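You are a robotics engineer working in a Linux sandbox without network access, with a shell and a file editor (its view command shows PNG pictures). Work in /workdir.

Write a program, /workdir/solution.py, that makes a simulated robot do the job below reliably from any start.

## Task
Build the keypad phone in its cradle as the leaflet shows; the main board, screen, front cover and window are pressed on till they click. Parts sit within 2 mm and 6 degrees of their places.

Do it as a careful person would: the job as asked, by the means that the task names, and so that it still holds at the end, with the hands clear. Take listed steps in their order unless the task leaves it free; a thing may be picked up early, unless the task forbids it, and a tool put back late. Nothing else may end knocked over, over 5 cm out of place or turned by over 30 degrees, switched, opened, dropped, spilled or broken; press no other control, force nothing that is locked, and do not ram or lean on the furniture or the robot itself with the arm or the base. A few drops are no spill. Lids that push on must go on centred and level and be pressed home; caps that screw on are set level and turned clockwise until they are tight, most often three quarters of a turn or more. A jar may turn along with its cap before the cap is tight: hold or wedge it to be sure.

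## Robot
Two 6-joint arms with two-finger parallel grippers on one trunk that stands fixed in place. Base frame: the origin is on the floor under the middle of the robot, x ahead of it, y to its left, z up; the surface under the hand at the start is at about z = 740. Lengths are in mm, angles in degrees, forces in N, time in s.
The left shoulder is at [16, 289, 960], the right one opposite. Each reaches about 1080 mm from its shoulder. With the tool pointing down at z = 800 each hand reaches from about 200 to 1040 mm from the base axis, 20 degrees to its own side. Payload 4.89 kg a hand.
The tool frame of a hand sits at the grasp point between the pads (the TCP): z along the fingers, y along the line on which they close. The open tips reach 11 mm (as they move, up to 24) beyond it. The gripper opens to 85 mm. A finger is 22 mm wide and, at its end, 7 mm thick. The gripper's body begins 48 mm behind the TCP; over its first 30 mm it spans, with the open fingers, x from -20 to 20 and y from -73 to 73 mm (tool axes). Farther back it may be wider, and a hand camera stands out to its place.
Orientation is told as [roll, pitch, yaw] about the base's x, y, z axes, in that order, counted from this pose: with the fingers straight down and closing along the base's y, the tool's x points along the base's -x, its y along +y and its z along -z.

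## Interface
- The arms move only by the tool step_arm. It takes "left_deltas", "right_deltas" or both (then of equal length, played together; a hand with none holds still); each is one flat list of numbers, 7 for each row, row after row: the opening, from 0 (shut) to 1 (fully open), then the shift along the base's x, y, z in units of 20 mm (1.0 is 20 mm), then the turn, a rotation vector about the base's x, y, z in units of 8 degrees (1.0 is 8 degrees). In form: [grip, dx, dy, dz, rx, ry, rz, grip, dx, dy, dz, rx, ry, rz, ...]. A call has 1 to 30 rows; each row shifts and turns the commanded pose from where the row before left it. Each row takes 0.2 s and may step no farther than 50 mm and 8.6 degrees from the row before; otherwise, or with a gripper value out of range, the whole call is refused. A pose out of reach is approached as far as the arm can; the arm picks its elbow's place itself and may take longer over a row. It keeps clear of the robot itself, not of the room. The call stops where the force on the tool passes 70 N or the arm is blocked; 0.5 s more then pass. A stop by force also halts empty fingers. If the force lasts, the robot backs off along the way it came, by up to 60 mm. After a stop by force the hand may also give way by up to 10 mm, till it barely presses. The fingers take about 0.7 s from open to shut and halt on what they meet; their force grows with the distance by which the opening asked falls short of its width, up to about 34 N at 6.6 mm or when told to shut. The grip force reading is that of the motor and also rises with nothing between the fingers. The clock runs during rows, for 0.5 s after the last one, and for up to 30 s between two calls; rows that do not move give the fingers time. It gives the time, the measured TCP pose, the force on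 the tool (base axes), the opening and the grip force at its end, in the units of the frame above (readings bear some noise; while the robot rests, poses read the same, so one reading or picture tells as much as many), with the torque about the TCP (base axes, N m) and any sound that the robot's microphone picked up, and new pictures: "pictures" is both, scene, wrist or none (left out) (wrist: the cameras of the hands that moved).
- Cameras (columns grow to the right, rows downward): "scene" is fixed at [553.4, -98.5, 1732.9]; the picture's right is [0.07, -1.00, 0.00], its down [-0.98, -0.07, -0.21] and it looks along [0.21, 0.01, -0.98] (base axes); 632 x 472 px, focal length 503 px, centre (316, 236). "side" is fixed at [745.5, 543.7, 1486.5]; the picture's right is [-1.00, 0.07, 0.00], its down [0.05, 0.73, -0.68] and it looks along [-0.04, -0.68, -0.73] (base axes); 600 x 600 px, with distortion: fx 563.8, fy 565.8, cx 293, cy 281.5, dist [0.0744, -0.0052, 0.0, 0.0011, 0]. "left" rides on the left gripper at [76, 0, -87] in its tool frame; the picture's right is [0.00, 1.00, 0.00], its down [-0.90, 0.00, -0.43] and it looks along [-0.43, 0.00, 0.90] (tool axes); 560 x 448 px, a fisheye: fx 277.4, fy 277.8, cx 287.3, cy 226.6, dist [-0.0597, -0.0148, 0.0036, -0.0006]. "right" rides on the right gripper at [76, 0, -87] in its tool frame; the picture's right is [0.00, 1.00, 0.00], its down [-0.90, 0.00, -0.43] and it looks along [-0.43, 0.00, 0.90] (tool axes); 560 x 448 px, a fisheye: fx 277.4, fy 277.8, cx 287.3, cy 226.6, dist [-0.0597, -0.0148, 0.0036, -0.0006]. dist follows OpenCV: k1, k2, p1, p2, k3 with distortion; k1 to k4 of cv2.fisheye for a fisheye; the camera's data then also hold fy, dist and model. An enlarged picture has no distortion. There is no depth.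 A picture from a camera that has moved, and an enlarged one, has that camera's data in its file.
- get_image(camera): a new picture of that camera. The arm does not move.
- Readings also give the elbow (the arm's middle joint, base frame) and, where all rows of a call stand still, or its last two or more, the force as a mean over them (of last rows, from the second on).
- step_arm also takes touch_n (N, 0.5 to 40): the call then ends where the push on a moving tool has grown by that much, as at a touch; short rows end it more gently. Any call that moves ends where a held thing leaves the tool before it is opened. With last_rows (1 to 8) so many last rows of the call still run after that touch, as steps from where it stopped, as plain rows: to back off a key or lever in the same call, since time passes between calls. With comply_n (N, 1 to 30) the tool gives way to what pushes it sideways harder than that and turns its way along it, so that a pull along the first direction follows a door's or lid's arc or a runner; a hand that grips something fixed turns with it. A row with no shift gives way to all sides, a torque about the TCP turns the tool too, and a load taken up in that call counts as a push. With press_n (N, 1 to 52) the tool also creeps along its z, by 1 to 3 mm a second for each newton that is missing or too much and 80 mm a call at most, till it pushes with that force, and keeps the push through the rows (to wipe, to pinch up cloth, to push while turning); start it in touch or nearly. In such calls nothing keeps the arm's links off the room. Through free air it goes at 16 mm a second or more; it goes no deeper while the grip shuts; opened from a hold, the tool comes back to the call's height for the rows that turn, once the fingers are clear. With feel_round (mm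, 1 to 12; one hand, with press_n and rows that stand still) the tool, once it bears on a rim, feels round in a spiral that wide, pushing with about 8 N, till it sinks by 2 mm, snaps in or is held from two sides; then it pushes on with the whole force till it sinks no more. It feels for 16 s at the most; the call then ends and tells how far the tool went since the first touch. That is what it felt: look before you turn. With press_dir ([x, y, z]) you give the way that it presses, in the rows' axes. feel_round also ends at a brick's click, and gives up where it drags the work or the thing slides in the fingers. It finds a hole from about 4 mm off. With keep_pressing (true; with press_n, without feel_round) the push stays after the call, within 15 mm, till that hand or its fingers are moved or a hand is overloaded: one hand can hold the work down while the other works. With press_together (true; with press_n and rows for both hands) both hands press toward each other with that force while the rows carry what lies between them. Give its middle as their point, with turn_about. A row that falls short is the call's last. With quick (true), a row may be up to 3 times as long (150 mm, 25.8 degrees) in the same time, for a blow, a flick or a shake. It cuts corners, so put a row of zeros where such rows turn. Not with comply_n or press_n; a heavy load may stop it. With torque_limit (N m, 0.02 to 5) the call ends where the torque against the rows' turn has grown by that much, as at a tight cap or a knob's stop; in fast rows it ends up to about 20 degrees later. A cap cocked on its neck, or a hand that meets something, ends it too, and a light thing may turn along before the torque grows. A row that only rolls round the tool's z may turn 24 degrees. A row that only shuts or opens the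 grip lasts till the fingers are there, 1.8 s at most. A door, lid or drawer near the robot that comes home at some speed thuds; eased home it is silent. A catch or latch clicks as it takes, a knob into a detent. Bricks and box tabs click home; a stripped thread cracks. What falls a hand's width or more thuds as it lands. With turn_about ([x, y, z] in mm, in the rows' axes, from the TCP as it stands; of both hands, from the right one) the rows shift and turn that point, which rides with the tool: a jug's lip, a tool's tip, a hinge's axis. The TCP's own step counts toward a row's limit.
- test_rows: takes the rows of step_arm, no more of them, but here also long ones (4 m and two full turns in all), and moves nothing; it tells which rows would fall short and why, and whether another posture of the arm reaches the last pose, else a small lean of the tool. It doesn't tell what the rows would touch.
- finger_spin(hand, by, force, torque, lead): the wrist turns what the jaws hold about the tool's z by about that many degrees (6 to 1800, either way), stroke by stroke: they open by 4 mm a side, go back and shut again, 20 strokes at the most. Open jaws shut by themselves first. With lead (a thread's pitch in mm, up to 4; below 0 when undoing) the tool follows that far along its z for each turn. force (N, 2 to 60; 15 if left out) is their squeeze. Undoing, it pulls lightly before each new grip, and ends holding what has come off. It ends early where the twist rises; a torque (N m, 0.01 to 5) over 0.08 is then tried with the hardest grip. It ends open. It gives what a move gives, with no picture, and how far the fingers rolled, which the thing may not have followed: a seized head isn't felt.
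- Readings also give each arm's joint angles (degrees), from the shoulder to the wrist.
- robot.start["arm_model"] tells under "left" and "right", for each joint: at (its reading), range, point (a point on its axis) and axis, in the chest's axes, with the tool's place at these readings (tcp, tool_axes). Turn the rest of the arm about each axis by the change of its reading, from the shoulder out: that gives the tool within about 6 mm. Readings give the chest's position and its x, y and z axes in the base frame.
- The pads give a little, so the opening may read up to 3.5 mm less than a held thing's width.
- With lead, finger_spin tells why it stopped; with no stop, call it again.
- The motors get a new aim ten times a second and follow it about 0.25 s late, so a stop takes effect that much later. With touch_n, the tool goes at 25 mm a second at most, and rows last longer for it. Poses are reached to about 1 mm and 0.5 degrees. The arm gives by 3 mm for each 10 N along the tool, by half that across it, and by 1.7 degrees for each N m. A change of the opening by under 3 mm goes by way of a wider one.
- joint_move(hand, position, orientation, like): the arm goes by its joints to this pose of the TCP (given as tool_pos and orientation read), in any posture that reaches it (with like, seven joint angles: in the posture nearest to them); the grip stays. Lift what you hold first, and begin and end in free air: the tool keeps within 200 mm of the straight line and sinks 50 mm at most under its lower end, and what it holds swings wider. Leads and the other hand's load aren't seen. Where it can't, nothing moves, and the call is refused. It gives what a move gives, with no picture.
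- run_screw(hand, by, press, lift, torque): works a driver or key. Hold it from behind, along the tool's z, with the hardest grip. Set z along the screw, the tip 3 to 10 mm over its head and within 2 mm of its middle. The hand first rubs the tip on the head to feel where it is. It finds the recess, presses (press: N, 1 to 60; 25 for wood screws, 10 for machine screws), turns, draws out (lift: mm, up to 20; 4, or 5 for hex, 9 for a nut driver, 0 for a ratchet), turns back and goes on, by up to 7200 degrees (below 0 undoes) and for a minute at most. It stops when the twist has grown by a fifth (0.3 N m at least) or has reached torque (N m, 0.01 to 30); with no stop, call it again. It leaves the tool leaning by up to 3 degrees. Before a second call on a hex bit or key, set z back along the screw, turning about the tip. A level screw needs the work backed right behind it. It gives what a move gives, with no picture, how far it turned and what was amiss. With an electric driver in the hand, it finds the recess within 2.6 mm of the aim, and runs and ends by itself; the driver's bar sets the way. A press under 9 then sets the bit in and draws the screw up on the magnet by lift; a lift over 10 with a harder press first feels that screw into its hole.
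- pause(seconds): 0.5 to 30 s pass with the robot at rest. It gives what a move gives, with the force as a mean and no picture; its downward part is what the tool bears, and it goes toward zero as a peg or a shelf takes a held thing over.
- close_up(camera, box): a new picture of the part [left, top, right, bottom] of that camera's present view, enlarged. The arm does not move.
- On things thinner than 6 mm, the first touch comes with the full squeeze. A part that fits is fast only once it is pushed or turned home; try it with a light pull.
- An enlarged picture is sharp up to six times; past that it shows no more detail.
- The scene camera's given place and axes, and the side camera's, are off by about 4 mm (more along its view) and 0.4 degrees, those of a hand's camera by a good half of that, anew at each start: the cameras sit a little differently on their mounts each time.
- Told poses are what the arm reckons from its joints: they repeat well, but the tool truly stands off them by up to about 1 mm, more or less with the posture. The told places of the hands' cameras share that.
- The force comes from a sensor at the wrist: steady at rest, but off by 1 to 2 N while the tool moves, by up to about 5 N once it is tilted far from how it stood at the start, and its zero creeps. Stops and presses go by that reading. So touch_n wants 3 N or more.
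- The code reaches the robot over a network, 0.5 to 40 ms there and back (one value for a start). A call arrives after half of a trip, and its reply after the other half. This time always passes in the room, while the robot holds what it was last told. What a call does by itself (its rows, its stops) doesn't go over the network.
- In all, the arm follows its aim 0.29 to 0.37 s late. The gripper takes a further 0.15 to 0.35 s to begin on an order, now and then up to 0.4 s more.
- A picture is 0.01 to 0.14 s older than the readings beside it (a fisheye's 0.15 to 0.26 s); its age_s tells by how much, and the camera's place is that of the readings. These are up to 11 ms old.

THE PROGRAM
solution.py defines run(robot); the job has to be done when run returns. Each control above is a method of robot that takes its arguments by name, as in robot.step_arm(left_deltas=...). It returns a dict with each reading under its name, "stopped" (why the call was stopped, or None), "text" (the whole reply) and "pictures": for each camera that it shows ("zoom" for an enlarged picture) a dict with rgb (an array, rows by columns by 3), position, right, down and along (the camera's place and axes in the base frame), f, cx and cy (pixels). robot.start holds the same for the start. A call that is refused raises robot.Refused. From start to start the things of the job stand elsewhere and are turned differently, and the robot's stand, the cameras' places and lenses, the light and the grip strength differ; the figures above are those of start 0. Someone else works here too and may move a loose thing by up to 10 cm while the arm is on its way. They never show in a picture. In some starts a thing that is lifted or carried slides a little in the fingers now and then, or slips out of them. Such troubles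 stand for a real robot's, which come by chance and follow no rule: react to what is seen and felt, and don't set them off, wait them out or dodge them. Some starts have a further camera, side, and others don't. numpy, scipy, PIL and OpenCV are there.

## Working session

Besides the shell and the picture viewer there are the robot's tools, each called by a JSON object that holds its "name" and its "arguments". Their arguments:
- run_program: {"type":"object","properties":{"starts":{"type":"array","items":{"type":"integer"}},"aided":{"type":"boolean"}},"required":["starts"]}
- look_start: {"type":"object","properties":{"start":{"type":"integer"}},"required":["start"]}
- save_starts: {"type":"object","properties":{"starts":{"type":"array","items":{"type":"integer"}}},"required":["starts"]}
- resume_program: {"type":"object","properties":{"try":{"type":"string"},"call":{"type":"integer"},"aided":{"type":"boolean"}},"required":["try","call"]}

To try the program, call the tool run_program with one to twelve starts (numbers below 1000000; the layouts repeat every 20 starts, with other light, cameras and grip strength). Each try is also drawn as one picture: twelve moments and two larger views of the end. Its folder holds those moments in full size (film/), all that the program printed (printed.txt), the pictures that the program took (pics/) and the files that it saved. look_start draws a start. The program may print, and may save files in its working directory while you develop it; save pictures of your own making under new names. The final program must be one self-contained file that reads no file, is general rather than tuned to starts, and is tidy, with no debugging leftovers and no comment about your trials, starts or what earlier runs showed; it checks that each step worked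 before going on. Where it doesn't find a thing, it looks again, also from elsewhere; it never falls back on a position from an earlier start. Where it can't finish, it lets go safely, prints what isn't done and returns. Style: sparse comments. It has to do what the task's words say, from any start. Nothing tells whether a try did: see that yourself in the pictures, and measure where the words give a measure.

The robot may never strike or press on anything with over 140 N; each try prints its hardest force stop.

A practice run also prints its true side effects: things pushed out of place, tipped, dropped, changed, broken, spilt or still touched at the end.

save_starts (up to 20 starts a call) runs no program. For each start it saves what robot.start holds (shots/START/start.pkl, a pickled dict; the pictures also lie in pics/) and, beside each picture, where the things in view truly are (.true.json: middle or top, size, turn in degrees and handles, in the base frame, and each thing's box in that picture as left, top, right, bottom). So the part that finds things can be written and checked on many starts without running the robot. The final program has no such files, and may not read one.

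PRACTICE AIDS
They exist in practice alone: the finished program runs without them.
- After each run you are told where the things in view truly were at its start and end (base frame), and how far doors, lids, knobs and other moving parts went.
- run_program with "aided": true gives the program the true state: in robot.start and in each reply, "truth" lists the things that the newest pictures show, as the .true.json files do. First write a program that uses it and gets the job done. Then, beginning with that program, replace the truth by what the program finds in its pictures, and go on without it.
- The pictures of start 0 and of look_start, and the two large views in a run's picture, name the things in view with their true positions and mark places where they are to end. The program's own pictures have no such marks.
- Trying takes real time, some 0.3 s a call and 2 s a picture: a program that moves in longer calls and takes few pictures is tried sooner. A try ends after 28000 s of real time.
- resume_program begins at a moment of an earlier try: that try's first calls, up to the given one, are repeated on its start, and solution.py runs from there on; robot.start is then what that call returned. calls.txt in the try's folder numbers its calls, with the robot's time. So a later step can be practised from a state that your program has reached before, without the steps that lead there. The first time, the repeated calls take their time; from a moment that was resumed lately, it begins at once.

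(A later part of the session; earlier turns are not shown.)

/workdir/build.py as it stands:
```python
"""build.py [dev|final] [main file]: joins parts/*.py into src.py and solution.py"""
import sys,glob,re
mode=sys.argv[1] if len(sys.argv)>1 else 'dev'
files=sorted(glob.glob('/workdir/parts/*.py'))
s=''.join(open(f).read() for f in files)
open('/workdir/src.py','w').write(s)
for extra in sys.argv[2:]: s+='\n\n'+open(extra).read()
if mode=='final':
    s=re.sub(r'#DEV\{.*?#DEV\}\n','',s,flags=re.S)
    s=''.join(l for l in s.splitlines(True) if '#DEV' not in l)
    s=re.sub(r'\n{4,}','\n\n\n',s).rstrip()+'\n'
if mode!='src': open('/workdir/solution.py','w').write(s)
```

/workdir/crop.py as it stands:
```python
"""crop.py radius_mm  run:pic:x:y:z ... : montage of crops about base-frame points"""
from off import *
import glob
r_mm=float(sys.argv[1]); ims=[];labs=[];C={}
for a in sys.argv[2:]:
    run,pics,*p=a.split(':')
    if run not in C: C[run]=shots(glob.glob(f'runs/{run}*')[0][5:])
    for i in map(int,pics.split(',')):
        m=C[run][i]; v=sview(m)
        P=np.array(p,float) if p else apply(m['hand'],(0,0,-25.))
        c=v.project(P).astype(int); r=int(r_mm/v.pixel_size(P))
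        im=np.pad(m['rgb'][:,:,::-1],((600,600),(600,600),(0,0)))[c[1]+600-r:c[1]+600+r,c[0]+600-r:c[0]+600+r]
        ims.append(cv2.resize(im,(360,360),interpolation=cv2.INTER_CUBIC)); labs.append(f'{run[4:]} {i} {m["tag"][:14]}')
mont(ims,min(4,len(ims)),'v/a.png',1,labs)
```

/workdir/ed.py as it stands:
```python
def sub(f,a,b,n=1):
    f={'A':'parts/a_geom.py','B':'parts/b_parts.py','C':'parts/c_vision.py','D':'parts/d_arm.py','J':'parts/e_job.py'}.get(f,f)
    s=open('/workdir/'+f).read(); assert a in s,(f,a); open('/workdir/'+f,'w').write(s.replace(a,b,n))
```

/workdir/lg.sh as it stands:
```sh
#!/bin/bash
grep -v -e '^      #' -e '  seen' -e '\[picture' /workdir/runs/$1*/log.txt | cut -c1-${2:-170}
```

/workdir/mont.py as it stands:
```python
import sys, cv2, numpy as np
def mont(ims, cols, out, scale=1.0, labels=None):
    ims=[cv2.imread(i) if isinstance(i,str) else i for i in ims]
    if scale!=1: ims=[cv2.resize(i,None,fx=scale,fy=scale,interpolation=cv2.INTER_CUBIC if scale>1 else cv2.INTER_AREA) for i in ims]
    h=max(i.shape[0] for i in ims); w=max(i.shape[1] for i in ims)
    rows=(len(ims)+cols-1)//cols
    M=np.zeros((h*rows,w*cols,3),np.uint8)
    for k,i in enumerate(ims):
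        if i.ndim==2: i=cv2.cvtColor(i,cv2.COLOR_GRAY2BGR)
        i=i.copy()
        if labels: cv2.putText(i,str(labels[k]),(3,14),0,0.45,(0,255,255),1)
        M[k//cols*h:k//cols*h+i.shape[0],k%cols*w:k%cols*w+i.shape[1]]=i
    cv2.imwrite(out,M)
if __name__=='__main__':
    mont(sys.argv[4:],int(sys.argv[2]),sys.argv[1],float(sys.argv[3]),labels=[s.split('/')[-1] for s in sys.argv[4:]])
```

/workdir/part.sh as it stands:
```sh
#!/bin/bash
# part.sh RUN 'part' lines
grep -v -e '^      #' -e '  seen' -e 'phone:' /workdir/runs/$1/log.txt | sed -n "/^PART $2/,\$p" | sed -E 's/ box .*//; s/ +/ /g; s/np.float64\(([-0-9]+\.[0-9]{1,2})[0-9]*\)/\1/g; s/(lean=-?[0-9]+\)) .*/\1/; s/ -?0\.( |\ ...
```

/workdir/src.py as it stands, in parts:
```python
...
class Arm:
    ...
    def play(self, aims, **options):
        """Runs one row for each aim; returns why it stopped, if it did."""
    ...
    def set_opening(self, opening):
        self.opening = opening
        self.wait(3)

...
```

```bash
cd /workdir; ./lg.sh 037 130 | grep -v phone: | sed -E 's/ +/ /g' | head -70
```

```text
 INSPECT microphone 0.74 -0.33 [ 0.27 -0.41 1.25]
TROUBLE the microphone does not show upright in its seat
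PART microphone
 locate microphone 0.88 [734.73 -37.3 764.32 -87.14 0. 0. ] moved [-0.95 -1.54 2.82 1.85] (3, 12, 5.08)
 felt -3.79 pose [736. -37.28 760.54 -87.4 0. -0. ] 0.85
 grip Grip(turn=90, shift=0, width=3, tips=np.float64(2.180178410378926), lean=0) [0.17 2.73 2.88 2.88 0.87 1.02 2.88 1.77 1.51]
 open fingers 0.94 [ -0.55 -0. -26.16 -89.65 -0.1 -0.3 ] 
TROUBLE the fingers missed the microphone
PART microphone
 locate microphone 0.92 [735.28 -37.48 763.38 -87.26 0. 0. ] moved [ 0.17 -0.72 2.85 0.14] (3, 12, 5.08)
 felt -2.85 pose [736.31 -37.39 760.54 -87.08 -0. 0. ] 0.85
 grip Grip(turn=90, shift=-7.5, width=3, tips=np.float64(2.180194530456629), lean=0) [1.67 2.73 2.88 2.88 2.37 1.02 2.88 1.77 1.5
 open fingers 0.82 [ 6.46 0.19 -26.48 -89.53 0. -0.1 ] 
TROUBLE the fingers missed the microphone
PART microphone
 locate microphone 0.85 [735.49 -38.07 762.84 -86.87 0. -0. ] moved [ 0.64 -0.86 2.3 0.21] (3, 12, 5.08)
 felt -2.0 pose [736.19 -38.06 760.84 -86.34 -0. -0. ] 0.88
 grip Grip(turn=90, shift=0, width=3, tips=np.float64(1.8801667318939053), lean=32) [1.57 2.03 2.18 2.18 2.27 2.42 2.18 1.67 1.41
 open fingers 0.91 [-12.2 0.59 -25.82 -89.89 0.07 -31.9 ] 
TROUBLE the fingers missed the microphone
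PART microphone
 locate microphone 0.92 [735.17 -37.66 763.09 -86.79 0. 0. ] moved [-0.46 -0.99 2.26 -0.46] (3, 12, 5.08)
 felt -2.26 pose [735.74 -37.64 760.84 -87.29 0. 0. ] 0.94
 grip Grip(turn=0, shift=0, width=12, tips=np.float64(2.2520031528365507), lean=32) [1.57 2.03 2.18 2.18 2.27 2.42 2.18 1.53 2.91
 open fingers 0.93 [ 11.99 -0.07 -25.95 -0.13 -31.9 0.15] 
TROUBLE stopped in row 12 (right hand): the held thing left the tool
 seek microphone 0.96 [ 575.7 -169.18 742.73 -28.32 -0. -0. ]
PART microphone
 locate microphone 0.99 [ 577.08 -169.66 741.25 -29.06 0. -0. ] moved [ 1.45 0.23 -1.48 -0.75] 
 felt -0.93 pose [ 576.98 -169.85 740.32 -28.98 0. -0. ] 1.0
 grip Grip(turn=90, shift=0, width=5.08, tips=0.1, lean=0) [0. 0.7 0.85 0.85 0.7 0.85 0.85 1.34 1.34]
 open fingers 1.0 [ 0.09 0.42 -24.18 89.94 0. -0. ] grounded
 in hand 0.88 [ 0.07 0.21 -0. -0. 0.01 -0.01] w 4.8 25.7
 in hand 0.79 [ 0.03 0.06 -0. 0. 0.01 -0.01] w 4.8 25.7
 DOWN microphone False [-0.4 0.06 1.8 0.01 0.01 0.01] F [ 0.3 -0.5 1.9]
 INSPECT microphone 1.0 0.98 [-0.16 -0.26 -0.08]
 TAP microphone 0.4 True
```

```bash
cd /workdir && grep -B2 'TROUBLE the fingers missed' runs/037_start27/log.txt | cut -c1-170; grep -B4 'TROUBLE stopped' runs/037_start27/log.txt | cut -c1-200; grep -n -e HEARD runs/037_start27/log.txt | head
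```

```text
      #408 r t=811.3 n=3 at [736.1 -37.1 786.7   2.6   0.2  -0.2] err [ 0.1  0.2 -0.1 -0.   0.2 -0.2] F [-0.1  0.3 -0.4] o=-0.5 w=3.2 g=23.9   
      #409 r t=813.2 n=3 at [735.9 -37.  787.    2.6   0.2  -0.2] err [-0.1  0.3  0.2 -0.   0.2 -0.2] F [ 0.1  0.3 -0.6] o=12.0 w=12.1 g=0.0   
TROUBLE the fingers missed the microphone
--
      #421 r t=837.2 n=3 at [729.3 -37.9 787.    2.9  -0.1   0. ] err [ 0.4 -0.1  0.2  0.  -0.1  0. ] F [ 0.5  0.  -0.3] o=-0.5 w=3.2 g=23.8   
      #422 r t=838.9 n=3 at [729.3 -37.9 787.    2.9  -0.1   0. ] err [ 0.4 -0.1  0.2  0.  -0.1  0. ] F [ 0.2  0.2 -0.1] o=12.0 w=12.1 g=0.0   
TROUBLE the fingers missed the microphone
--
      #435 r t=865.4 n=3 at [732.7 -38.7 789.2   3.6 -31.9   0. ] err [-0.1 -0.4  0.2 -0.   0.1 -0. ] F [ 1.  -1.7  0.3] o=-0.5 w=3.2 g=23.3   
      #436 r t=867.0 n=3 at [732.7 -38.7 789.2   3.6 -31.9   0. ] err [-0.1 -0.4  0.2 -0.   0.1 -0. ] F [ 1.2 -1.9  0.3] o=12.0 w=12.1 g=0.0   
TROUBLE the fingers missed the microphone
  open fingers 0.93 [ 11.99  -0.07 -25.95  -0.13 -31.9    0.15] 
      #451 r t=900.1 n=3 at [736.  -41.4 789.2 -87.1  31.9  -0.1] err [ 0.1 -0.2 -0.3  0.2 -0.  -0.1] F [ 0.2 -0.6  0.9] o=8.5 w=12.1 g=11.7   
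      #452 r t=901.7 n=5 at [735.9 -41.3 801.8 -87.1  31.9  -0.1] err [-0.  -0.1  0.3  0.2 -0.  -0.1] F [ 0.2 -0.9  0.5] o=8.5 w=12.1 g=12.1   
      #453 r t=904.6 n=12 at [ 558.9 -143.5  776.7 -104.8   32.1   -0.1] err [-0.2 -0.1  1.3  0.2  0.1 -0.1] F [ 0.2 -1.5  1.1] o=8.5 w=9.2 g=0.1  stopped in row 12 (right hand): the held thing left t
TROUBLE stopped in row 12 (right hand): the held thing left the tool
```

```bash
cd /workdir && python3 - <<'EOF'
from ed import sub
sub('J',"arm.set_opening(width - (5 if grounded else 3.5))","arm.set_opening(max(width - (5 if grounded else 3.5), 0.2))")
EOF
for s in 31 32 33; do grep -q 'COAX window' runs/034_start$s/log.txt && ./part.sh 034_start$s window 22 | tail -n +5; done; for s in 31 32 33; do grep -q 'COAX earpiece' runs/034_start$s/log.txt && (echo $s; ./part.sh 034_start$s earpiece 14 | tail -n +5); done; grep -h 'DOWN front cover' runs/034*/log.txt
```

```text
 open fingers 1.0 [ 0.41 0.18 -20.28 0.06 -0.1 0 ]  <108>
 in hand 1.0 [ 0.2 0.25 -0.04 0.07 -0.33 -0.07] w 40.0 9.4 <109> <110>
 in hand 0.98 [ 0.01 0.03 -0.03 0.01 -0.38 -0.08] w 40.0 9.4
 DOWN window False [ 0.48 -0.08 3.43 0.29 -0.28 -0.48] F [0.2 0.2 1. ] <111>
 INSPECT window 0.63 0.3 [-2.39 0.58 0.27]
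 HEARD snap 438
 COAX window [-2.39 0.58 2.6 0.27 -0.01 0 ] excess 0.4 <112>
 INSPECT window 0.67 0.18 [-2.31 -0.56 -0.06]
 TAP window 0.5 True
 press 8 0.2 [-2.6 -1.2 8. ] True
 open fingers 0.91 [ 1.05 -0.59 -20.19 -0.27 0.2 0.2 ]  <107>
 in hand 1.0 [ 0.2 -0.03 0.02 0.06 -0.3 0.33] w 40.0 7.8 <108> <109>
 in hand 0.98 [-0.06 -0.04 0 0.06 -0.24 0.4 ] w 40.0 8.5
 DOWN window False [-0.36 -0.2 3.5 0.23 0.05 0 ] F [0.2 0.7 0.6] <110>
 INSPECT window 0.71 0.42 [ 0.34 0.08 -2.11]
 HEARD snap 419
 COAX window [ 0.34 0.08 0.85 -2.11 -0.01 0 ] excess 0.2 <111>
 INSPECT window 0.59 0.3 [ 0.06 0.02 -2.46]
 TAP window 0.1 True
 press 8 -0.2 [-1.6 -0.7 8.5] True
33
 grip Grip(turn=0, shift=7.3, width=14.1, tips=-0.1, lean=0) <81>
 open fingers 0.94 [ -7.09 -0.02 -23.95 0.12 -0.1 -0.1 ]  <82>
 in hand 0.72 [ 0.59 -0.53 0 6.16 0 -0.04] w 14.4 8.4 <83> <84>
 in hand 0.81 [ 0.2 0.32 0 0.13 -0.02 -0.08] w 14.4 8.7
 DOWN earpiece True [-0.24 0.1 3.95 0 0.08 0.03] F [0.1 0.2 1.9] <85>
 INSPECT earpiece 0.68 0.67 [ 0.84 -0.01 -9.85]
 COAX earpiece [ 0.84 -0.01 -0.12 -9.85 0 0. ] excess 2.55 <86>
 INSPECT earpiece 0.66 0.98 [-0.11 -0.26 0.79]
 TAP earpiece 0.55 False
PART call keypad <87>
  DOWN front cover False [-0.09  0.36  1.11  0.12 -0.21  0.02] F [-0.4 -0.2  2.5]
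  DOWN front cover False [-0.09 -0.03  1.31 -0.    0.03  0.04] F [0.1 0.1 1.9]
  DOWN front cover True [-0.31  0.14  5.84  0.07 -0.02 -0.32] F [-0.4  0.1  0.6]
  DOWN front cover False [-0.24 -0.07  1.44 -0.01 -0.09 -0.16] F [-0.1  0.1  2.9]
```

```bash
cd /workdir && python3 crop.py 14 034_start33:81,82,84 034_start33:85,86:740:8:762 034_start29:103,104,106
```

```text
(no output)
```

View /workdir/v/a.png

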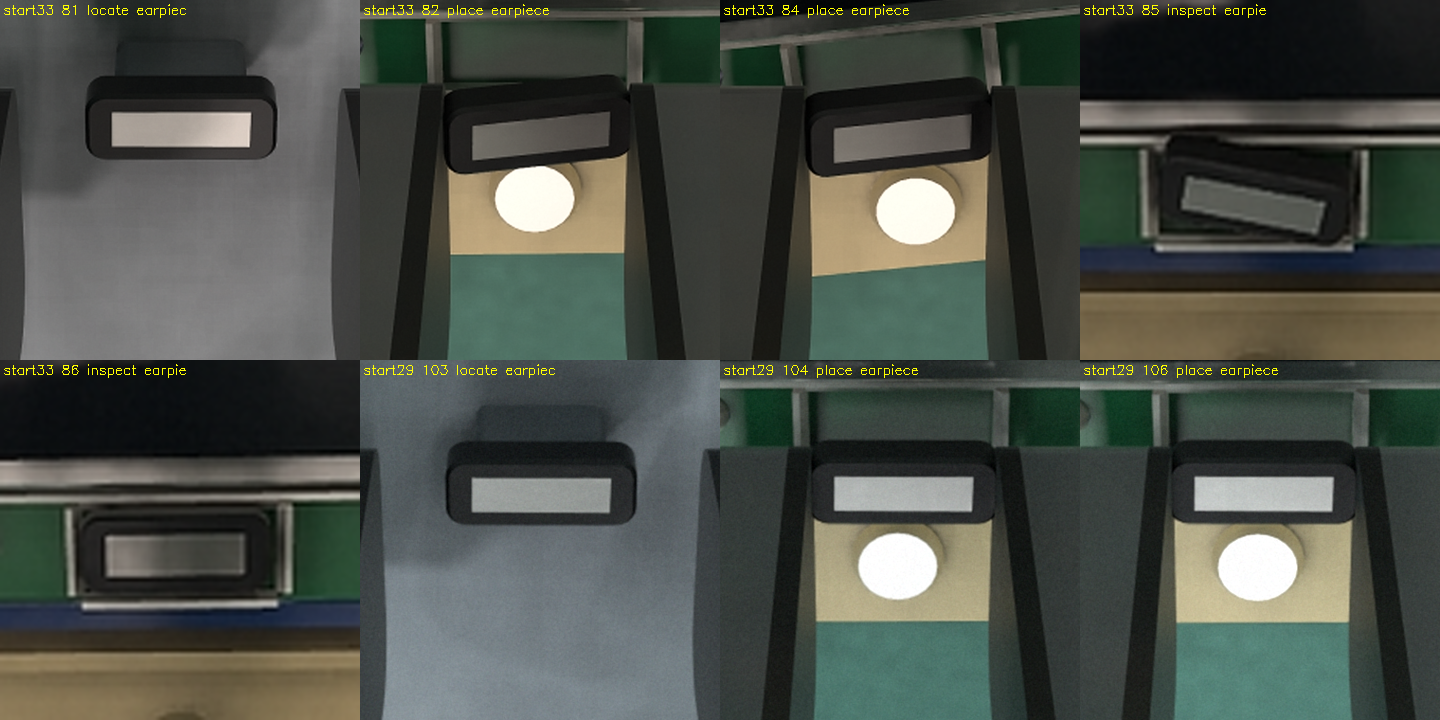

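```bash
cd /workdir && python3 - <<'EOF'
from ed import sub
sub('J',"""        arm.play([*np.linspace(arm.aim, end, 10), *ring, end, end], press_n=3)
""","""        if not (part.clicks and arm.clicked):
            arm.play([*np.linspace(arm.aim, end, 10), *ring, end, end], press_n=3)
""")
EOF
python3 build.py dev
```

```text
(no output)
```

{"name": "run_program", "arguments": {"starts": [34,35,36,37,38,41,42,44]}}

```text
start 34: the program ran to its end; ended at 933 s after 500 calls; force stops 0; side effects: none; picture: runs/038_start34/film.png
truly, at the start (base frame, mm): back shell middle [620.0, 37.0, 745.0], turned 90.0 degrees; slim battery middle [783.0, 351.0, 754.0], turned -60.0 degrees; round loudspeaker middle [712.0, 355.0, 754.0], turned -60.0 degrees; vibration motor middle [731.0, 322.0, 754.0], turned -60.0 degrees; square camera middle [751.0, 287.0, 754.0], turned -60.0 degrees; torch lamp middle [669.0, 330.0, 754.0], turned -60.0 degrees; earpiece middle [688.0, 297.0, 753.0], turned -60.0 degrees; microphone middle [707.0, 262.0, 753.0], turned -60.0 degrees; number keypad middle [751.0, -126.0, 754.0], turned -96.0 degrees; call keypad middle [817.0, -212.0, 754.0], turned -96.0 degrees; main board middle [633.0, 266.0, 752.0], turned -60.0 degrees; small screen middle [825.0, -142.0, 753.0], turned -96.0 degrees; front cover middle [662.0, -172.0, 749.0], turned 60.0 degrees; screen window middle [744.0, -194.0, 752.0], turned -96.0 degrees; charge display middle [705.0, 485.0, 754.0], turned -90.0 degrees; small parts board middle [707.0, 308.0, 745.0], turned -60.0 degrees
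truly, at the end (base frame, mm): back shell middle [741.0, 60.0, 757.0], turned -90.0 degrees; slim battery middle [740.0, 82.0, 756.0], turned -90.0 degrees; round loudspeaker middle [732.0, 42.0, 756.0], turned -60.0 degrees; vibration motor middle [753.0, 42.0, 756.0], turned -90.0 degrees; square camera middle [740.0, 22.0, 756.0], turned -90.0 degrees; torch lamp middle [741.0, 10.0, 756.0], turned -90.0 degrees; earpiece middle [740.0, 8.0, 762.0], turned -88.0 degrees; microphone middle [736.0, 112.0, 762.0], turned -90.0 degrees; number keypad middle [741.0, 92.0, 764.0], turned -90.0 degrees; call keypad middle [740.0, 68.0, 764.0], turned -90.0 degrees; main board middle [741.0, 60.0, 761.0], turned -90.0 degrees; small screen middle [740.0, 36.0, 762.0], turned -90.0 degrees; front cover middle [741.0, 60.0, 762.0], turned -90.0 degrees; screen window middle [741.0, 35.0, 767.0], turned -89.0 degrees; button cap middle [638.0, 515.0, 756.0], turned -90.0 degrees; charge display middle [705.0, 485.0, 754.0], turned -90.0 degrees
Trouble: the number keypad is not in its seat.
The phone is built.

start 35: the program ran to its end; ended at 831 s after 449 calls; force stops 0; side effects: none; picture: runs/038_start35/film.png
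truly, at the start (base frame, mm): back shell middle [572.0, 61.0, 745.0], turned 44.0 degrees; slim battery middle [777.0, 229.0, 754.0], turned -107.0 degrees; round loudspeaker middle [731.0, 283.0, 754.0], turned -107.0 degrees; vibration motor middle [719.0, 246.0, 754.0], turned -107.0 degrees; square camera middle [708.0, 208.0, 754.0], turned -107.0 degrees; torch lamp middle [683.0, 297.0, 754.0], turned -107.0 degrees; earpiece middle [672.0, 261.0, 753.0], turned -107.0 degrees; microphone middle [660.0, 223.0, 753.0], turned -107.0 degrees; number keypad middle [646.0, -95.0, 754.0], turned -92.0 degrees; call keypad middle [718.0, -176.0, 754.0], turned -92.0 degrees; main board middle [611.0, 280.0, 752.0], turned -107.0 degrees; small screen middle [720.0, -106.0, 753.0], turned -92.0 degrees; front cover middle [562.0, -128.0, 749.0], turned -92.0 degrees; screen window middle [643.0, -163.0, 752.0], turned -92.0 degrees; fascia parts board middle [634.0, -131.0, 745.0], turned -92.0 degrees; small parts board middle [693.0, 255.0, 745.0], turned -107.0 degrees
truly, at the end (base frame, mm): back shell middle [691.0, 60.0, 757.0], turned -90.0 degrees; slim battery middle [691.0, 83.0, 756.0], turned -90.0 degrees; round loudspeaker middle [683.0, 41.0, 756.0], turned -104.0 degrees; vibration motor middle [703.0, 42.0, 756.0], turned -90.0 degrees; square camera middle [690.0, 22.0, 756.0], turned -90.0 degrees; torch lamp middle [690.0, 10.0, 756.0], turned -89.0 degrees; earpiece middle [690.0, 8.0, 762.0], turned -90.0 degrees; microphone middle [686.0, 112.0, 762.0], turned -88.0 degrees; number keypad middle [691.0, 92.0, 764.0], turned -90.0 degrees; call keypad middle [691.0, 67.0, 764.0], turned -90.0 degrees; main board middle [691.0, 60.0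, 761.0], turned -90.0 degrees; small screen middle [690.0, 36.0, 762.0], turned -90.0 degrees; front cover middle [691.0, 60.0, 762.0], turned -90.0 degrees; screen window middle [690.0, 35.0, 767.0], turned -88.0 degrees; button cap middle [588.0, 515.0, 756.0], turned -90.0 degrees; charge display middle [655.0, 485.0, 754.0], turned -90.0 degrees
The phone is built.

start 36: the program ran to its end; ended at 889 s after 479 calls; force stops 0; side effects: none; picture: runs/038_start36/film.png
truly, at the start (base frame, mm): back shell middle [610.0, 3.0, 745.0], turned -28.0 degrees; slim battery middle [849.0, 303.0, 754.0], turned -86.0 degrees; round loudspeaker middle [786.0, 336.0, 754.0], turned -86.0 degrees; vibration motor middle [789.0, 298.0, 754.0], turned -86.0 degrees; square camera middle [792.0, 258.0, 754.0], turned -86.0 degrees; torch lamp middle [736.0, 333.0, 754.0], turned -86.0 degrees; earpiece middle [739.0, 295.0, 753.0], turned -86.0 degrees; microphone middle [742.0, 255.0, 753.0], turned -86.0 degrees; number keypad middle [702.0, -124.0, 754.0], turned -82.0 degrees; call keypad middle [786.0, -192.0, 754.0], turned -82.0 degrees; main board middle [676.0, 290.0, 752.0], turned -86.0 degrees; small screen middle [777.0, -122.0, 753.0], turned -82.0 degrees; front cover middle [593.0, -188.0, 749.0], turned -69.0 degrees; screen window middle [711.0, -192.0, 752.0], turned -82.0 degrees; fascia parts board middle [696.0, -161.0, 745.0], turned -82.0 degrees; button cap middle [638.0, 515.0, 756.0], turned -90.0 degrees
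truly, at the end (base frame, mm): back shell middle [740.0, 60.0, 757.0], turned -90.0 degrees; slim battery middle [740.0, 82.0, 756.0], turned -90.0 degrees; round loudspeaker middle [732.0, 41.0, 756.0], turned -85.0 degrees; vibration motor middle [753.0, 41.0, 756.0], turned -90.0 degrees; square camera middle [740.0, 22.0, 756.0], turned -91.0 degrees; torch lamp middle [740.0, 9.0, 756.0], turned -90.0 degrees; earpiece middle [740.0, 8.0, 762.0], turned -90.0 degrees; microphone middle [736.0, 112.0, 762.0], turned -91.0 degrees; number keypad middle [740.0, 92.0, 764.0], turned -90.0 degrees; call keypad middle [740.0, 68.0, 764.0], turned -90.0 degrees; main board middle [740.0, 60.0, 761.0], turned -90.0 degrees; small screen middle [740.0, 36.0, 762.0], turned -90.0 degrees; front cover middle [740.0, 60.0, 762.0], turned -90.0 degrees; screen window middle [740.0, 34.0, 767.0], turned -90.0 degrees; button cap middle [638.0, 515.0, 756.0], turned -90.0 degrees; charge display middle [705.0, 485.0, 754.0], turned -90.0 degrees
The phone is built.

start 37: the program ran to its end; ended at 1042 s after 532 calls; force stops 0; side effects: none; picture: runs/038_start37/film.png
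truly, at the start (base frame, mm): back shell middle [915.0, 119.0, 745.0], turned 87.0 degrees; slim battery middle [760.0, 339.0, 754.0], turned -77.0 degrees; round loudspeaker middle [694.0, 363.0, 754.0], turned -77.0 degrees; vibration motor middle [702.0, 326.0, 754.0], turned -77.0 degrees; square camera middle [711.0, 287.0, 754.0], turned -77.0 degrees; torch lamp middle [645.0, 352.0, 754.0], turned -77.0 degrees; earpiece middle [653.0, 315.0, 753.0], turned -77.0 degrees; number keypad middle [731.0, -91.0, 754.0], turned -110.0 degrees; call keypad middle [774.0, -190.0, 754.0], turned -110.0 degrees; main board middle [592.0, 301.0, 752.0], turned -77.0 degrees; small screen middle [798.0, -124.0, 753.0], turned -110.0 degrees; front cover middle [609.0, -109.0, 749.0], turned -4.0 degrees; screen window middle [707.0, -155.0, 752.0], turned -110.0 degrees; small parts board middle [675.0, 320.0, 745.0], turned -77.0 degrees; fascia parts board middle [709.0, -122.0, 745.0], turned -110.0 degrees; charge display middle [705.0, 535.0, 754.0], turned -90.0 degrees
truly, at the end (base frame, mm): back shell middle [740.0, 110.0, 757.0], turned -90.0 degrees; slim battery middle [740.0, 132.0, 756.0], turned -90.0 degrees; round loudspeaker middle [732.0, 91.0, 756.0], turned -76.0 degrees; vibration motor middle [753.0, 91.0, 756.0], turned -90.0 degrees; square camera middle [740.0, 72.0, 756.0], turned -91.0 degrees; torch lamp middle [740.0, 60.0, 756.0], turned -90.0 degrees; earpiece middle [739.0, 58.0, 762.0], turned -90.0 degrees; number keypad middle [740.0, 142.0, 764.0], turned -91.0 degrees; call keypad middle [740.0, 117.0, 764.0], turned -90.0 degrees; main board middle [740.0, 110.0, 761.0], turned -91.0 degrees; small screen middle [740.0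, 86.0, 762.0], turned -91.0 degrees; front cover middle [740.0, 110.0, 762.0], turned -90.0 degrees; screen window middle [740.0, 84.0, 767.0], turned -90.0 degrees; button cap middle [638.0, 565.0, 756.0], turned -90.0 degrees; charge display middle [705.0, 535.0, 754.0], turned -90.0 degrees; small parts board middle [675.0, 320.0, 745.0], turned -77.0 degrees
Trouble: stopped in row 13 (left hand): the held thing left the tool.
Trouble: the fingers missed the earpiece.
Trouble: the fingers missed the earpiece.
Trouble: the fingers missed the earpiece.
Trouble: the earpiece was not where it had been.
Trouble: stopped in row 7 (left hand): the held thing left the tool.
The phone is built.

start 38: the program ran to its end; ended at 821 s after 440 calls; force stops 0; side effects: none; picture: runs/038_start38/film.png
truly, at the start (base frame, mm): back shell middle [661.0, 88.0, 745.0], turned 115.0 degrees; slim battery middle [848.0, 269.0, 754.0], turned -84.0 degrees; round loudspeaker middle [784.0, 300.0, 754.0], turned -84.0 degrees; vibration motor middle [788.0, 262.0, 754.0], turned -84.0 degrees; square camera middle [792.0, 222.0, 754.0], turned -84.0 degrees; torch lamp middle [734.0, 294.0, 754.0], turned -84.0 degrees; earpiece middle [738.0, 256.0, 753.0], turned -84.0 degrees; microphone middle [743.0, 217.0, 753.0], turned -84.0 degrees; number keypad middle [767.0, -192.0, 754.0], turned -101.0 degrees; call keypad middle [825.0, -283.0, 754.0], turned -101.0 degrees; main board middle [676.0, 249.0, 752.0], turned -84.0 degrees; small screen middle [839.0, -214.0, 753.0], turned -101.0 degrees; front cover middle [643.0, -204.0, 749.0], turned -54.0 degrees; screen window middle [753.0, -258.0, 752.0], turned -101.0 degrees; small parts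 board middle [760.0, 259.0, 745.0], turned -84.0 degrees; button cap middle [688.0, 465.0, 756.0], turned -90.0 degrees
truly, at the end (base frame, mm): back shell middle [790.0, 10.0, 757.0], turned -90.0 degrees; slim battery middle [791.0, 32.0, 756.0], turned -90.0 degrees; round loudspeaker middle [783.0, -9.0, 756.0], turned -85.0 degrees; vibration motor middle [804.0, -9.0, 756.0], turned -91.0 degrees; square camera middle [791.0, -29.0, 756.0], turned -90.0 degrees; torch lamp middle [791.0, -40.0, 756.0], turned -89.0 degrees; earpiece middle [790.0, -42.0, 762.0], turned -91.0 degrees; microphone middle [786.0, 62.0, 762.0], turned -90.0 degrees; number keypad middle [790.0, 42.0, 764.0], turned -90.0 degrees; call keypad middle [790.0, 18.0, 764.0], turned -90.0 degrees; main board middle [790.0, 10.0, 761.0], turned -90.0 degrees; small screen middle [791.0, -14.0, 762.0], turned -89.0 degrees; front cover middle [790.0, 10.0, 762.0], turned -90.0 degrees; screen window middle [790.0, -15.0, 767.0], turned -90.0 degrees; button cap middle [688.0, 465.0, 756.0], turned -90.0 degrees; charge display middle [755.0, 435.0, 754.0], turned -90.0 degrees
The phone is built.

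start 41: the program ran to its end; ended at 748 s after 346 calls; force stops 0; side effects: none; picture: runs/038_start41/film.png
truly, at the start (base frame, mm): back shell middle [634.0, -55.0, 745.0], turned -14.0 degrees; slim battery middle [799.0, 78.0, 754.0], turned -97.0 degrees; round loudspeaker middle [745.0, 124.0, 754.0], turned -97.0 degrees; vibration motor middle [740.0, 86.0, 754.0], turned -97.0 degrees; square camera middle [735.0, 46.0, 754.0], turned -97.0 degrees; torch lamp middle [695.0, 130.0, 754.0], turned -97.0 degrees; earpiece middle [690.0, 92.0, 753.0], turned -97.0 degrees; number keypad middle [845.0, -291.0, 754.0], turned -95.0 degrees; call keypad middle [912.0, -375.0, 754.0], turned -95.0 degrees; main board middle [628.0, 101.0, 752.0], turned -97.0 degrees; small screen middle [919.0, -306.0, 753.0], turned -95.0 degrees; front cover middle [730.0, -315.0, 749.0], turned -14.0 degrees; screen window middle [838.0, -358.0, 752.0], turned -95.0 degrees; fascia parts board middle [832.0, -325.0, 745.0], turned -95.0 degrees; small parts board middle [712.0, 90.0, 745.0], turned -97.0 degrees; button cap middle [638.0, 365.0, 756.0], turned -90.0 degrees
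truly, at the end (base frame, mm): back shell middle [740.0, -90.0, 757.0], turned -90.0 degrees; slim battery middle [801.0, 77.0, 754.0], turned -97.0 degrees; round loudspeaker middle [745.0, 124.0, 754.0], turned -97.0 degrees; vibration motor middle [740.0, 86.0, 754.0], turned -97.0 degrees; square camera middle [735.0, 46.0, 754.0], turned -97.0 degrees; torch lamp middle [695.0, 130.0, 754.0], turned -97.0 degrees; earpiece middle [690.0, 92.0, 753.0], turned -97.0 degrees; number keypad middle [845.0, -291.0, 754.0], turned -95.0 degrees; call keypad middle [912.0, -375.0, 754.0], turned -95.0 degrees; main board middle [628.0, 101.0, 752.0], turned -97.0 degrees; small screen middle [919.0, -306.0, 753.0], turned -95.0 degrees; front cover middle [730.0, -315.0, 749.0], turned -14.0 degrees; screen window middle [838.0, -358.0, 752.0], turned -95.0 degrees; power bank lid middle [620.0, 590.0, 747.0], turned -90.0 degrees; button cap middle [638.0, 365.0, 756.0], turned -90.0 degrees; charging board middle [705.0, 397.0, 758.0], turned -90.0 degrees
Trouble: the views of the cradle do not agree.
Trouble: the battery was not where it had been.
Trouble: the battery was not where it had been.
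Trouble: stopped in row 5 (left hand): the held thing left the tool.
Trouble: the battery was not where it had been.
Trouble: the battery was not where it had been.
Trouble: the battery was not where it had been.
Trouble: the battery was not where it had been.
Trouble: the battery was not where it had been.
Trouble: the battery was not where it had been.
Trouble: the battery was not where it had been.
Stopped: it gave up.
Not built in: battery, vibration motor, loudspeaker, torch lamp, camera, main board, screen, microphone, earpiece, call keypad, number keypad, front cover, window.

start 42: the program ran to its end; ended at 794 s after 421 calls; force stops 0; side effects: none; picture: runs/038_start42/film.png
truly, at the start (base frame, mm): back shell middle [542.0, -49.0, 745.0], turned -49.0 degrees; slim battery middle [677.0, 163.0, 754.0], turned -109.0 degrees; round loudspeaker middle [633.0, 219.0, 754.0], turned -109.0 degrees; vibration motor middle [621.0, 183.0, 754.0], turned -109.0 degrees; square camera middle [607.0, 145.0, 754.0], turned -109.0 degrees; torch lamp middle [586.0, 236.0, 754.0], turned -109.0 degrees; earpiece middle [573.0, 200.0, 753.0], turned -109.0 degrees; microphone middle [560.0, 162.0, 753.0], turned -109.0 degrees; number keypad middle [617.0, -205.0, 754.0], turned -88.0 degrees; call keypad middle [694.0, -281.0, 754.0], turned -88.0 degrees; main board middle [514.0, 220.0, 752.0], turned -109.0 degrees; small screen middle [692.0, -211.0, 753.0], turned -88.0 degrees; front cover middle [506.0, -259.0, 749.0], turned -150.0 degrees; screen window middle [618.0, -273.0, 752.0], turned -88.0 degrees; fascia parts board middle [608.0, -241.0, 745.0], turned -88.0 degrees; red scrap tray middle [680.0, -515.0, 750.0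], turned -90.0 degrees
truly, at the end (base frame, mm): back shell middle [640.0, -40.0, 757.0], turned -90.0 degrees; slim battery middle [640.0, -18.0, 756.0], turned -90.0 degrees; round loudspeaker middle [632.0, -59.0, 756.0], turned -107.0 degrees; vibration motor middle [653.0, -59.0, 756.0], turned -90.0 degrees; square camera middle [640.0, -78.0, 756.0], turned -90.0 degrees; torch lamp middle [640.0, -90.0, 756.0], turned -92.0 degrees; earpiece middle [640.0, -92.0, 762.0], turned -90.0 degrees; microphone middle [636.0, 13.0, 762.0], turned -91.0 degrees; number keypad middle [640.0, -8.0, 764.0], turned -90.0 degrees; call keypad middle [640.0, -32.0, 764.0], turned -90.0 degrees; main board middle [640.0, -40.0, 761.0], turned -90.0 degrees; small screen middle [640.0, -64.0, 762.0], turned -90.0 degrees; front cover middle [640.0, -40.0, 762.0], turned -90.0 degrees; screen window middle [640.0, -65.0, 767.0], turned -91.0 degrees; button cap middle [538.0, 415.0, 756.0], turned -90.0 degrees; charging board middle [605.0, 447.0, 758.0], turned -90.0 degrees
The phone is built.

start 44: the program ran to its end; ended at 893 s after 461 calls; force stops 0; side effects: none; picture: runs/038_start44/film.png
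truly, at the start (base frame, mm): back shell middle [551.0, 46.0, 745.0], turned 172.0 degrees; slim battery middle [711.0, 273.0, 754.0], turned -70.0 degrees; round loudspeaker middle [642.0, 289.0, 754.0], turned -70.0 degrees; vibration motor middle [655.0, 253.0, 754.0], turned -70.0 degrees; square camera middle [668.0, 215.0, 754.0], turned -70.0 degrees; torch lamp middle [595.0, 272.0, 754.0], turned -70.0 degrees; earpiece middle [608.0, 236.0, 753.0], turned -70.0 degrees; microphone middle [621.0, 198.0, 753.0], turned -70.0 degrees; number keypad middle [677.0, -199.0, 754.0], turned -119.0 degrees; call keypad middle [705.0, -303.0, 754.0], turned -119.0 degrees; main board middle [548.0, 215.0, 752.0], turned -70.0 degrees; small screen middle [739.0, -242.0, 753.0], turned -119.0 degrees; front cover middle [588.0, -191.0, 749.0], turned -119.0 degrees; screen window middle [644.0, -258.0, 752.0], turned -119.0 degrees; small parts board middle [628.0, 243.0, 745.0], turned -70.0 degrees; button cap middle [588.0, 465.0, 756.0], turned -90.0 degrees
truly, at the end (base frame, mm): back shell middle [690.0, 10.0, 757.0], turned -90.0 degrees; slim battery middle [689.0, 32.0, 756.0], turned -90.0 degrees; round loudspeaker middle [682.0, -9.0, 756.0], turned -74.0 degrees; vibration motor middle [703.0, -9.0, 756.0], turned -90.0 degrees; square camera middle [690.0, -29.0, 756.0], turned -90.0 degrees; torch lamp middle [690.0, -41.0, 756.0], turned -90.0 degrees; earpiece middle [690.0, -42.0, 762.0], turned -91.0 degrees; microphone middle [685.0, 62.0, 762.0], turned -90.0 degrees; number keypad middle [690.0, 42.0, 764.0], turned -90.0 degrees; call keypad middle [689.0, 18.0, 764.0], turned -90.0 degrees; main board middle [690.0, 10.0, 761.0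], turned -90.0 degrees; small screen middle [690.0, -14.0, 762.0], turned -90.0 degrees; front cover middle [690.0, 10.0, 762.0], turned -90.0 degrees; screen window middle [690.0, -15.0, 767.0], turned -90.0 degrees; button cap middle [588.0, 465.0, 756.0], turned -90.0 degrees; charging board middle [655.0, 497.0, 758.0], turned -90.0 degrees
Trouble: stopped in row 9 (right hand): the held thing left the tool.
The phone is built.
```

```bash
cd /workdir; grep -e CAL -e TROUBLE -e 'seen' -e 'locate cradle' runs/038_start41/log.txt | grep -v picture | head -24 | sed -E 's/ +/ /g' | cut -c1-150; ./part.sh 038_start41 battery 60 | uniq -w 60 | head -34
```

```text
 seen cradle [1. 0.64 0.21 0.2 ] [739.94 -88.83 750.53 -90.06]
 seen back shell [0.9 0.39 0.38 0.06] [635.36 -53.64 736.51 -13.69]
 seen battery [0.93 0.31 0.27 0.23] [800.1 78.86 748.54 -97.2 ]
 seen main board [0.93 0.1 0.09 0.09] [626.92 102.86 754.2 -97.5 ]
 seen screen [0.76 0. 0. 0. ] [ 922.17 -304.73 745.44 -95.36]
 seen call keypad [0.8 0.5 0.19 0.1 ] [ 914.52 -375.24 746.62 -95.53]
 seen number keypad [0.59 0.24 0.09 0.07] [ 846.61 -288.9 746.12 -95.66]
 seen front cover [0.98 0.58 0.27 0.15] [ 730.36 -313.83 742.21 -14.09]
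 seen window [0.76 0.53 0.34 0.32] [ 840.77 -357.82 745.92 -95.58]
 locate cradle 0.56 [739.22 -85.98 749.84 -89.9 -0. 0. ] moved [-2.84 -0.72 -0.68 0.16] 
 locate cradle 0.53 [735.8 -95.21 749.09 -89.94 -0. -0. ] moved [ 9.22 -3.44 -0.75 -0.05] 
 locate cradle 0.58 [744.41 -81.66 746.59 -89.98 -0. 0. ] moved [-13.54 8.62 -2.5 -0.04] 
CAL left mount [-8.75 -3.81 4.75 -0. -0.59 0.92] pose [736.79 -83.07 752.32 -89.81 -0. -0. ] median 0.313
TROUBLE the views of the cradle do not agree
 locate cradle 0.61 [737.49 -84.98 744.5 -89.91 0. 0. ] moved [ 3.32 -6.93 -2.08 0.07] 
 locate cradle 0.68 [733.95 -98.13 741.19 -89.95 0. 0. ] moved [13.14 -3.56 -3.31 -0.04] 
 locate cradle 0.66 [747.82 -97.23 740.99 -89.9 0. -0. ] moved [-0.89 13.87 -0.21 0.05] 
CAL left mount [-12.71 -0.95 10.65 0. 0.13 -0.18] pose [735.69 -99.09 752.32 -89.89 0. 0. ] median 0.116
 locate cradle 0.99 [741.41 -89.83 751.2 -90.08 -0. 0. ] moved [-9.25 5.75 -1.12 -0.19] 
 locate cradle 0.99 [739.04 -90.85 750.9 -90.1 0. -0. ] moved [ 1.02 -2.37 -0.3 -0.01] 
 locate cradle 1.0 [739.5 -89.06 751.02 -90.08 0. 0. ] moved [-1.79 0.46 0.11 0.01] 
CAL right mount [ 0.78 -0.85 0.28 0. 0.06 -0.13] pose [740.13 -90.5 751.22 -90.08 -0. 0. ] median 0.069
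TROUBLE the battery was not where it had been
TROUBLE the battery was not where it had been
PART battery <32>
 locate battery 0.11 [800.51 71.57 749.28 -97.37 0 0. ] moved [ 7.17 1.32 0.74 -0.17]  <33>
 seek battery 0.74 [795.33 75.91 746.37 -98.03 -1.65 13.26] <34>
 seek battery 0.74 [795.33 75.91 746.37 -98.03 -1.65 13.26]
TROUBLE the battery was not where it had been
PART battery <42>
 locate battery 0.16 [802.03 72.12 743.19 -97.37 0 0. ] moved [ 2.81 7.16 -3.18 0.65]  <43>
 seek battery 0.71 [793.57 76.95 751.54 -97.4 0 0. ] <44>
 seek battery 0.71 [793.57 76.95 751.54 -97.4 0 0. ] <45>
 seek battery 0.71 [793.57 76.95 751.54 -97.4 0 0. ] <46>
 seek battery 0.71 [793.57 76.95 751.54 -97.4 0 0. ] <47>
 seek battery 0.71 [793.57 76.95 751.54 -97.4 0 0. ] <48>
 seek battery 0.71 [793.57 76.95 751.54 -97.4 0 0. ] <49>
 seek battery 0.71 [793.57 76.95 751.54 -97.4 0 0. ] <50>
 seek battery 0.71 [793.57 76.95 751.54 -97.4 0 0. ] <51>
 seek battery 0.71 [793.57 76.95 751.54 -97.4 0 0. ]
TROUBLE the battery was not where it had been
PART battery <52>
 locate battery 0.67 [799.83 64.91 753.81 -97.41 0 -0. ] moved [11.13 7.76 2.27 -0.01] 
 felt -2.39 pose [800.25 65.15 751.42 -97.43 0 -0. ] 0.47
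 grip Grip(turn=0, shift=0, width=34, tips=1.8, lean=0) <53>
 open fingers 0.59 [ 1.37 0.39 -24.98 179.96 0.1 0.2 ] 
TROUBLE stopped in row 5 (left hand): the held thing left the tool <54>
 seek battery 0.75 [797.36 76.13 747.16 -98.21 -2.47 12.96] <55>
 seek battery 0.75 [797.36 76.13 747.16 -98.21 -2.47 12.96]
PART battery <63>
 locate battery 0.12 [804.31 72.23 744.04 -96.93 0 -0. ] moved [ 2.87 7.43 -3.12 1.28]  <64>
 seek battery 0.72 [795.87 75.86 750.25 -97.3 0 0. ] <65>
 seek battery 0.72 [795.87 75.86 750.25 -97.3 0 0. ] <66>
 seek battery 0.72 [795.87 75.86 750.25 -97.3 0 0. ] <67>
 seek battery 0.72 [795.87 75.86 750.25 -97.3 0 0. ] <68>
 seek battery 0.72 [795.87 75.86 750.25 -97.3 0 0. ] <69>
 seek battery 0.72 [795.87 75.86 750.25 -97.3 0 0. ] <70>
 seek battery 0.72 [795.87 75.86 750.25 -97.3 0 0. ] <71>
```

```bash
cd /workdir && cat show.py off.py; grep -v -e '  seen' runs/038_start41/log.txt | sed -n '17,44p' | cut -c1-175; python3 show.py 038_start41 8 9 10 11 12 13
```

```text
"""show.py run i j k ...: montage of kept pictures"""
from off import *
import glob
S=shots(glob.glob(f'runs/{sys.argv[1]}*')[0][5:]); I=[int(a) for a in sys.argv[2:]]
mont([S[i]['rgb'][:,:,::-1] for i in I],min(3,len(I)) if len(I)<7 else 4,'v/a.png',.9 if len(I)<7 else .7,[f"{i} {S[i]['tag']}" for i in I])
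import importlib,pickle,sys,time
import numpy as np,cv2
import src
from src import *
from mont import mont
np.set_printoptions(suppress=True,linewidth=200,precision=2)
def hand_of(m): return frame(*m['tp'],m['to'][2],m['to'][1],m['to'][0])
def view_of(m,mount=np.zeros(6)): return View(m,hand_of(m),m['w'],mount)
def draw(view,items,scale=1.,boxes=()):
    im=cv2.resize(np.clip(view.image,0,255).astype(np.uint8)[:,:,::-1],None,fx=scale,fy=scale,interpolation=cv2.INTER_CUBIC)
    for edges,pose in items:
        e,P,N=facing_edges(view,edges,pose); ok=view.shows(P,boxes)
        for u in view.project(P[ok]): cv2.circle(im,tuple(int(v) for v in np.round(((u+.5)*scale-.5)*16)),14,(255,0,255),-1,cv2.LINE_AA,4)
    return im
def six(T):
    e=Rotation.from_matrix(T[:3,:3]).as_euler('xyz',degrees=True); return np.r_[T[:3,3],e[::-1]]
def shots(run):
    S=pickle.load(open(f'/workdir/runs/{run}/shots.pkl','rb'))
    for m in S: m['rgb']=cv2.imdecode(m['png'],1)
    return S
def sview(m,mount=None): return View(m,m['hand'],m['w'],m['mount'] if mount is None else mount)
TN={'back shell':SHELL,'slim battery':BATTERY,'round loudspeaker':SPEAKER,'vibration motor':MOTOR,'square camera':LENS,'torch lamp':TORCH,'earpiece':EARPIECE,'microphone':MIC,'number keypad':NUMBER_KEYS,'call keypad':CALL_KEYS,'main board':BOARD,'small screen':SCREEN,'front cover':COVER,'screen window':WINDOW}
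def tposes(i):
    import dev
    return {TN[k]:frame(*t['centre'][:2],t['foot_top_z'][0],t['yaw']) for k,t in dev.truth(i%20).items() if k in TN}
      #17 r t=28.0 n=9 at [ 760.2 -330.4 1031.9    0.     0.     0. ] err [ 0.2 -0.4 -0.1  0.   0.   0. ] F [-0.5  0.1  0.4] o=85.0 w=85.3 g=0.1   
    [picture 7 survey box [160, 50, 415, 296] f 443.6]
      #19 r t=61.3 n=13 at [ 429.7 -470.2  980.3    0.     0.     0. ] err [-0.4  0.2  0.3  0.   0.   0. ] F [-0.2  0.7  0.4] o=85.0 w=85.3 g=0.1   
      #20 l t=66.3 n=20 at [ 739.  -128.8  805.7  -90.     0.1    0. ] err [-0.9 -0.  -0.3  0.   0.1  0. ] F [-0.3  0.3 -1.2] o=60.0 w=60.5 g=0.1   
    [picture 8 locate cradle box [190, 9, 387, 307] f 373.4]
  locate cradle 0.56 [739.22 -85.98 749.84 -89.9   -0.     0.  ] moved [-2.84 -0.72 -0.68  0.16] 
      #22 l t=67.9 n=3 at [ 739.6 -100.8  796.3  -89.9    0.    -0.1] err [ 0.3  0.2  0.3  0.1 -0.  -0.1] F [ 0.1 -0.1 -0.7] o=60.0 w=60.5 g=0.0   
    [picture 9 locate cradle box [201, 64, 372, 330] f 494.9]
      #24 l t=73.8 n=26 at [739.6 -46.2 806.   90.1  -0.1  -0.1] err [ 0.4 -0.2  0.   0.1 -0.1 -0.1] F [ 0.3 -0.1 -0.8] o=60.0 w=60.5 g=0.1   
    [picture 10 locate cradle box [190, 9, 386, 306] f 375.2]
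  locate cradle 0.53 [735.8  -95.21 749.09 -89.94  -0.    -0.  ] moved [ 9.22 -3.44 -0.75 -0.05] 
      #26 l t=75.3 n=3 at [736.  -80.8 795.5  90.   -0.1   0. ] err [ 0.2 -0.6 -0.5 -0.  -0.1  0. ] F [-0.1  0.  -0.1] o=60.0 w=60.5 g=0.1   
    [picture 11 locate cradle box [202, 65, 373, 331] f 495.8]
      #28 l t=79.0 n=15 at [776.1 -94.9 806.6  -0.1   0.    0. ] err [ 0.3  0.3  0.6 -0.1  0.   0. ] F [ 0.2  0.2 -0.1] o=60.0 w=60.5 g=0.0   
    [picture 12 locate cradle box [128, 75, 444, 254] f 356.4]
  locate cradle 0.58 [744.41 -81.66 746.59 -89.98  -0.     0.  ] moved [-13.54   8.62  -2.5   -0.04] 
      #30 l t=80.6 n=3 at [760.1 -81.6 796.6  -0.1   0.    0. ] err [ 0.7  0.   0.6 -0.1  0.   0. ] F [ 0.2 -0.1 -0.7] o=60.0 w=60.5 g=0.1   
    [picture 13 locate cradle box [140, 141, 433, 281] f 446.9]
      #32 l t=82.3 n=5 at [744.4 -81.  781.7  -0.1   0.    0. ] err [-0.   0.6  0.1 -0.1  0.   0. ] F [ 0.5  0.  -0.3] o=0.0 w=0.0 g=24.2   
      #33 l t=84.6 n=26 at [744.8 -81.3 776.3  -0.1   0.    0. ] err [ 0.4  0.3 18.7 -0.1  0.   0. ] F [-0.1  0.2  0.7] o=0.0 w=0.0 g=24.4 {'touch_n': 3.0} stopped in row 9 (l
CAL left mount [-8.75 -3.81  4.75 -0.   -0.59  0.92] pose [736.79 -83.07 752.32 -89.81  -0.    -0.  ] median 0.313
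TROUBLE the views of the cradle do not agree
      #34 l t=86.2 n=5 at [744.8 -81.3 791.5  -0.1   0.    0. ] err [0. 0. 0. 0. 0. 0.] F [ 0.4  0.2 -0.9] o=0.0 w=0.0 g=24.5   
      #35 l t=89.9 n=15 at [ 744.3 -122.3  805.6  -90.     0.1   -0.1] err [-0.1 -0.6 -0.4  0.   0.1 -0.1] F [ 0.   0.4 -0.2] o=60.0 w=59.9 g=0.1   
    [picture 14 locate cradle box [191, 10, 383, 302] f 384.0]
  locate cradle 0.61 [737.49 -84.98 744.5  -89.91   0.     0.  ] moved [ 3.32 -6.93 -2.08  0.07] 
      #37 l t=91.4 n=3 at [ 737.1 -100.7  795.8  -90.     0.1   -0.1] err [-0.4 -0.7 -0.2  0.   0.1 -0.1] F [-0.3 -0.3 -0.4] o=60.0 w=60.5 g=0.0   
    [picture 15 locate cradle box [205, 64, 370, 325] f 506.9]
```

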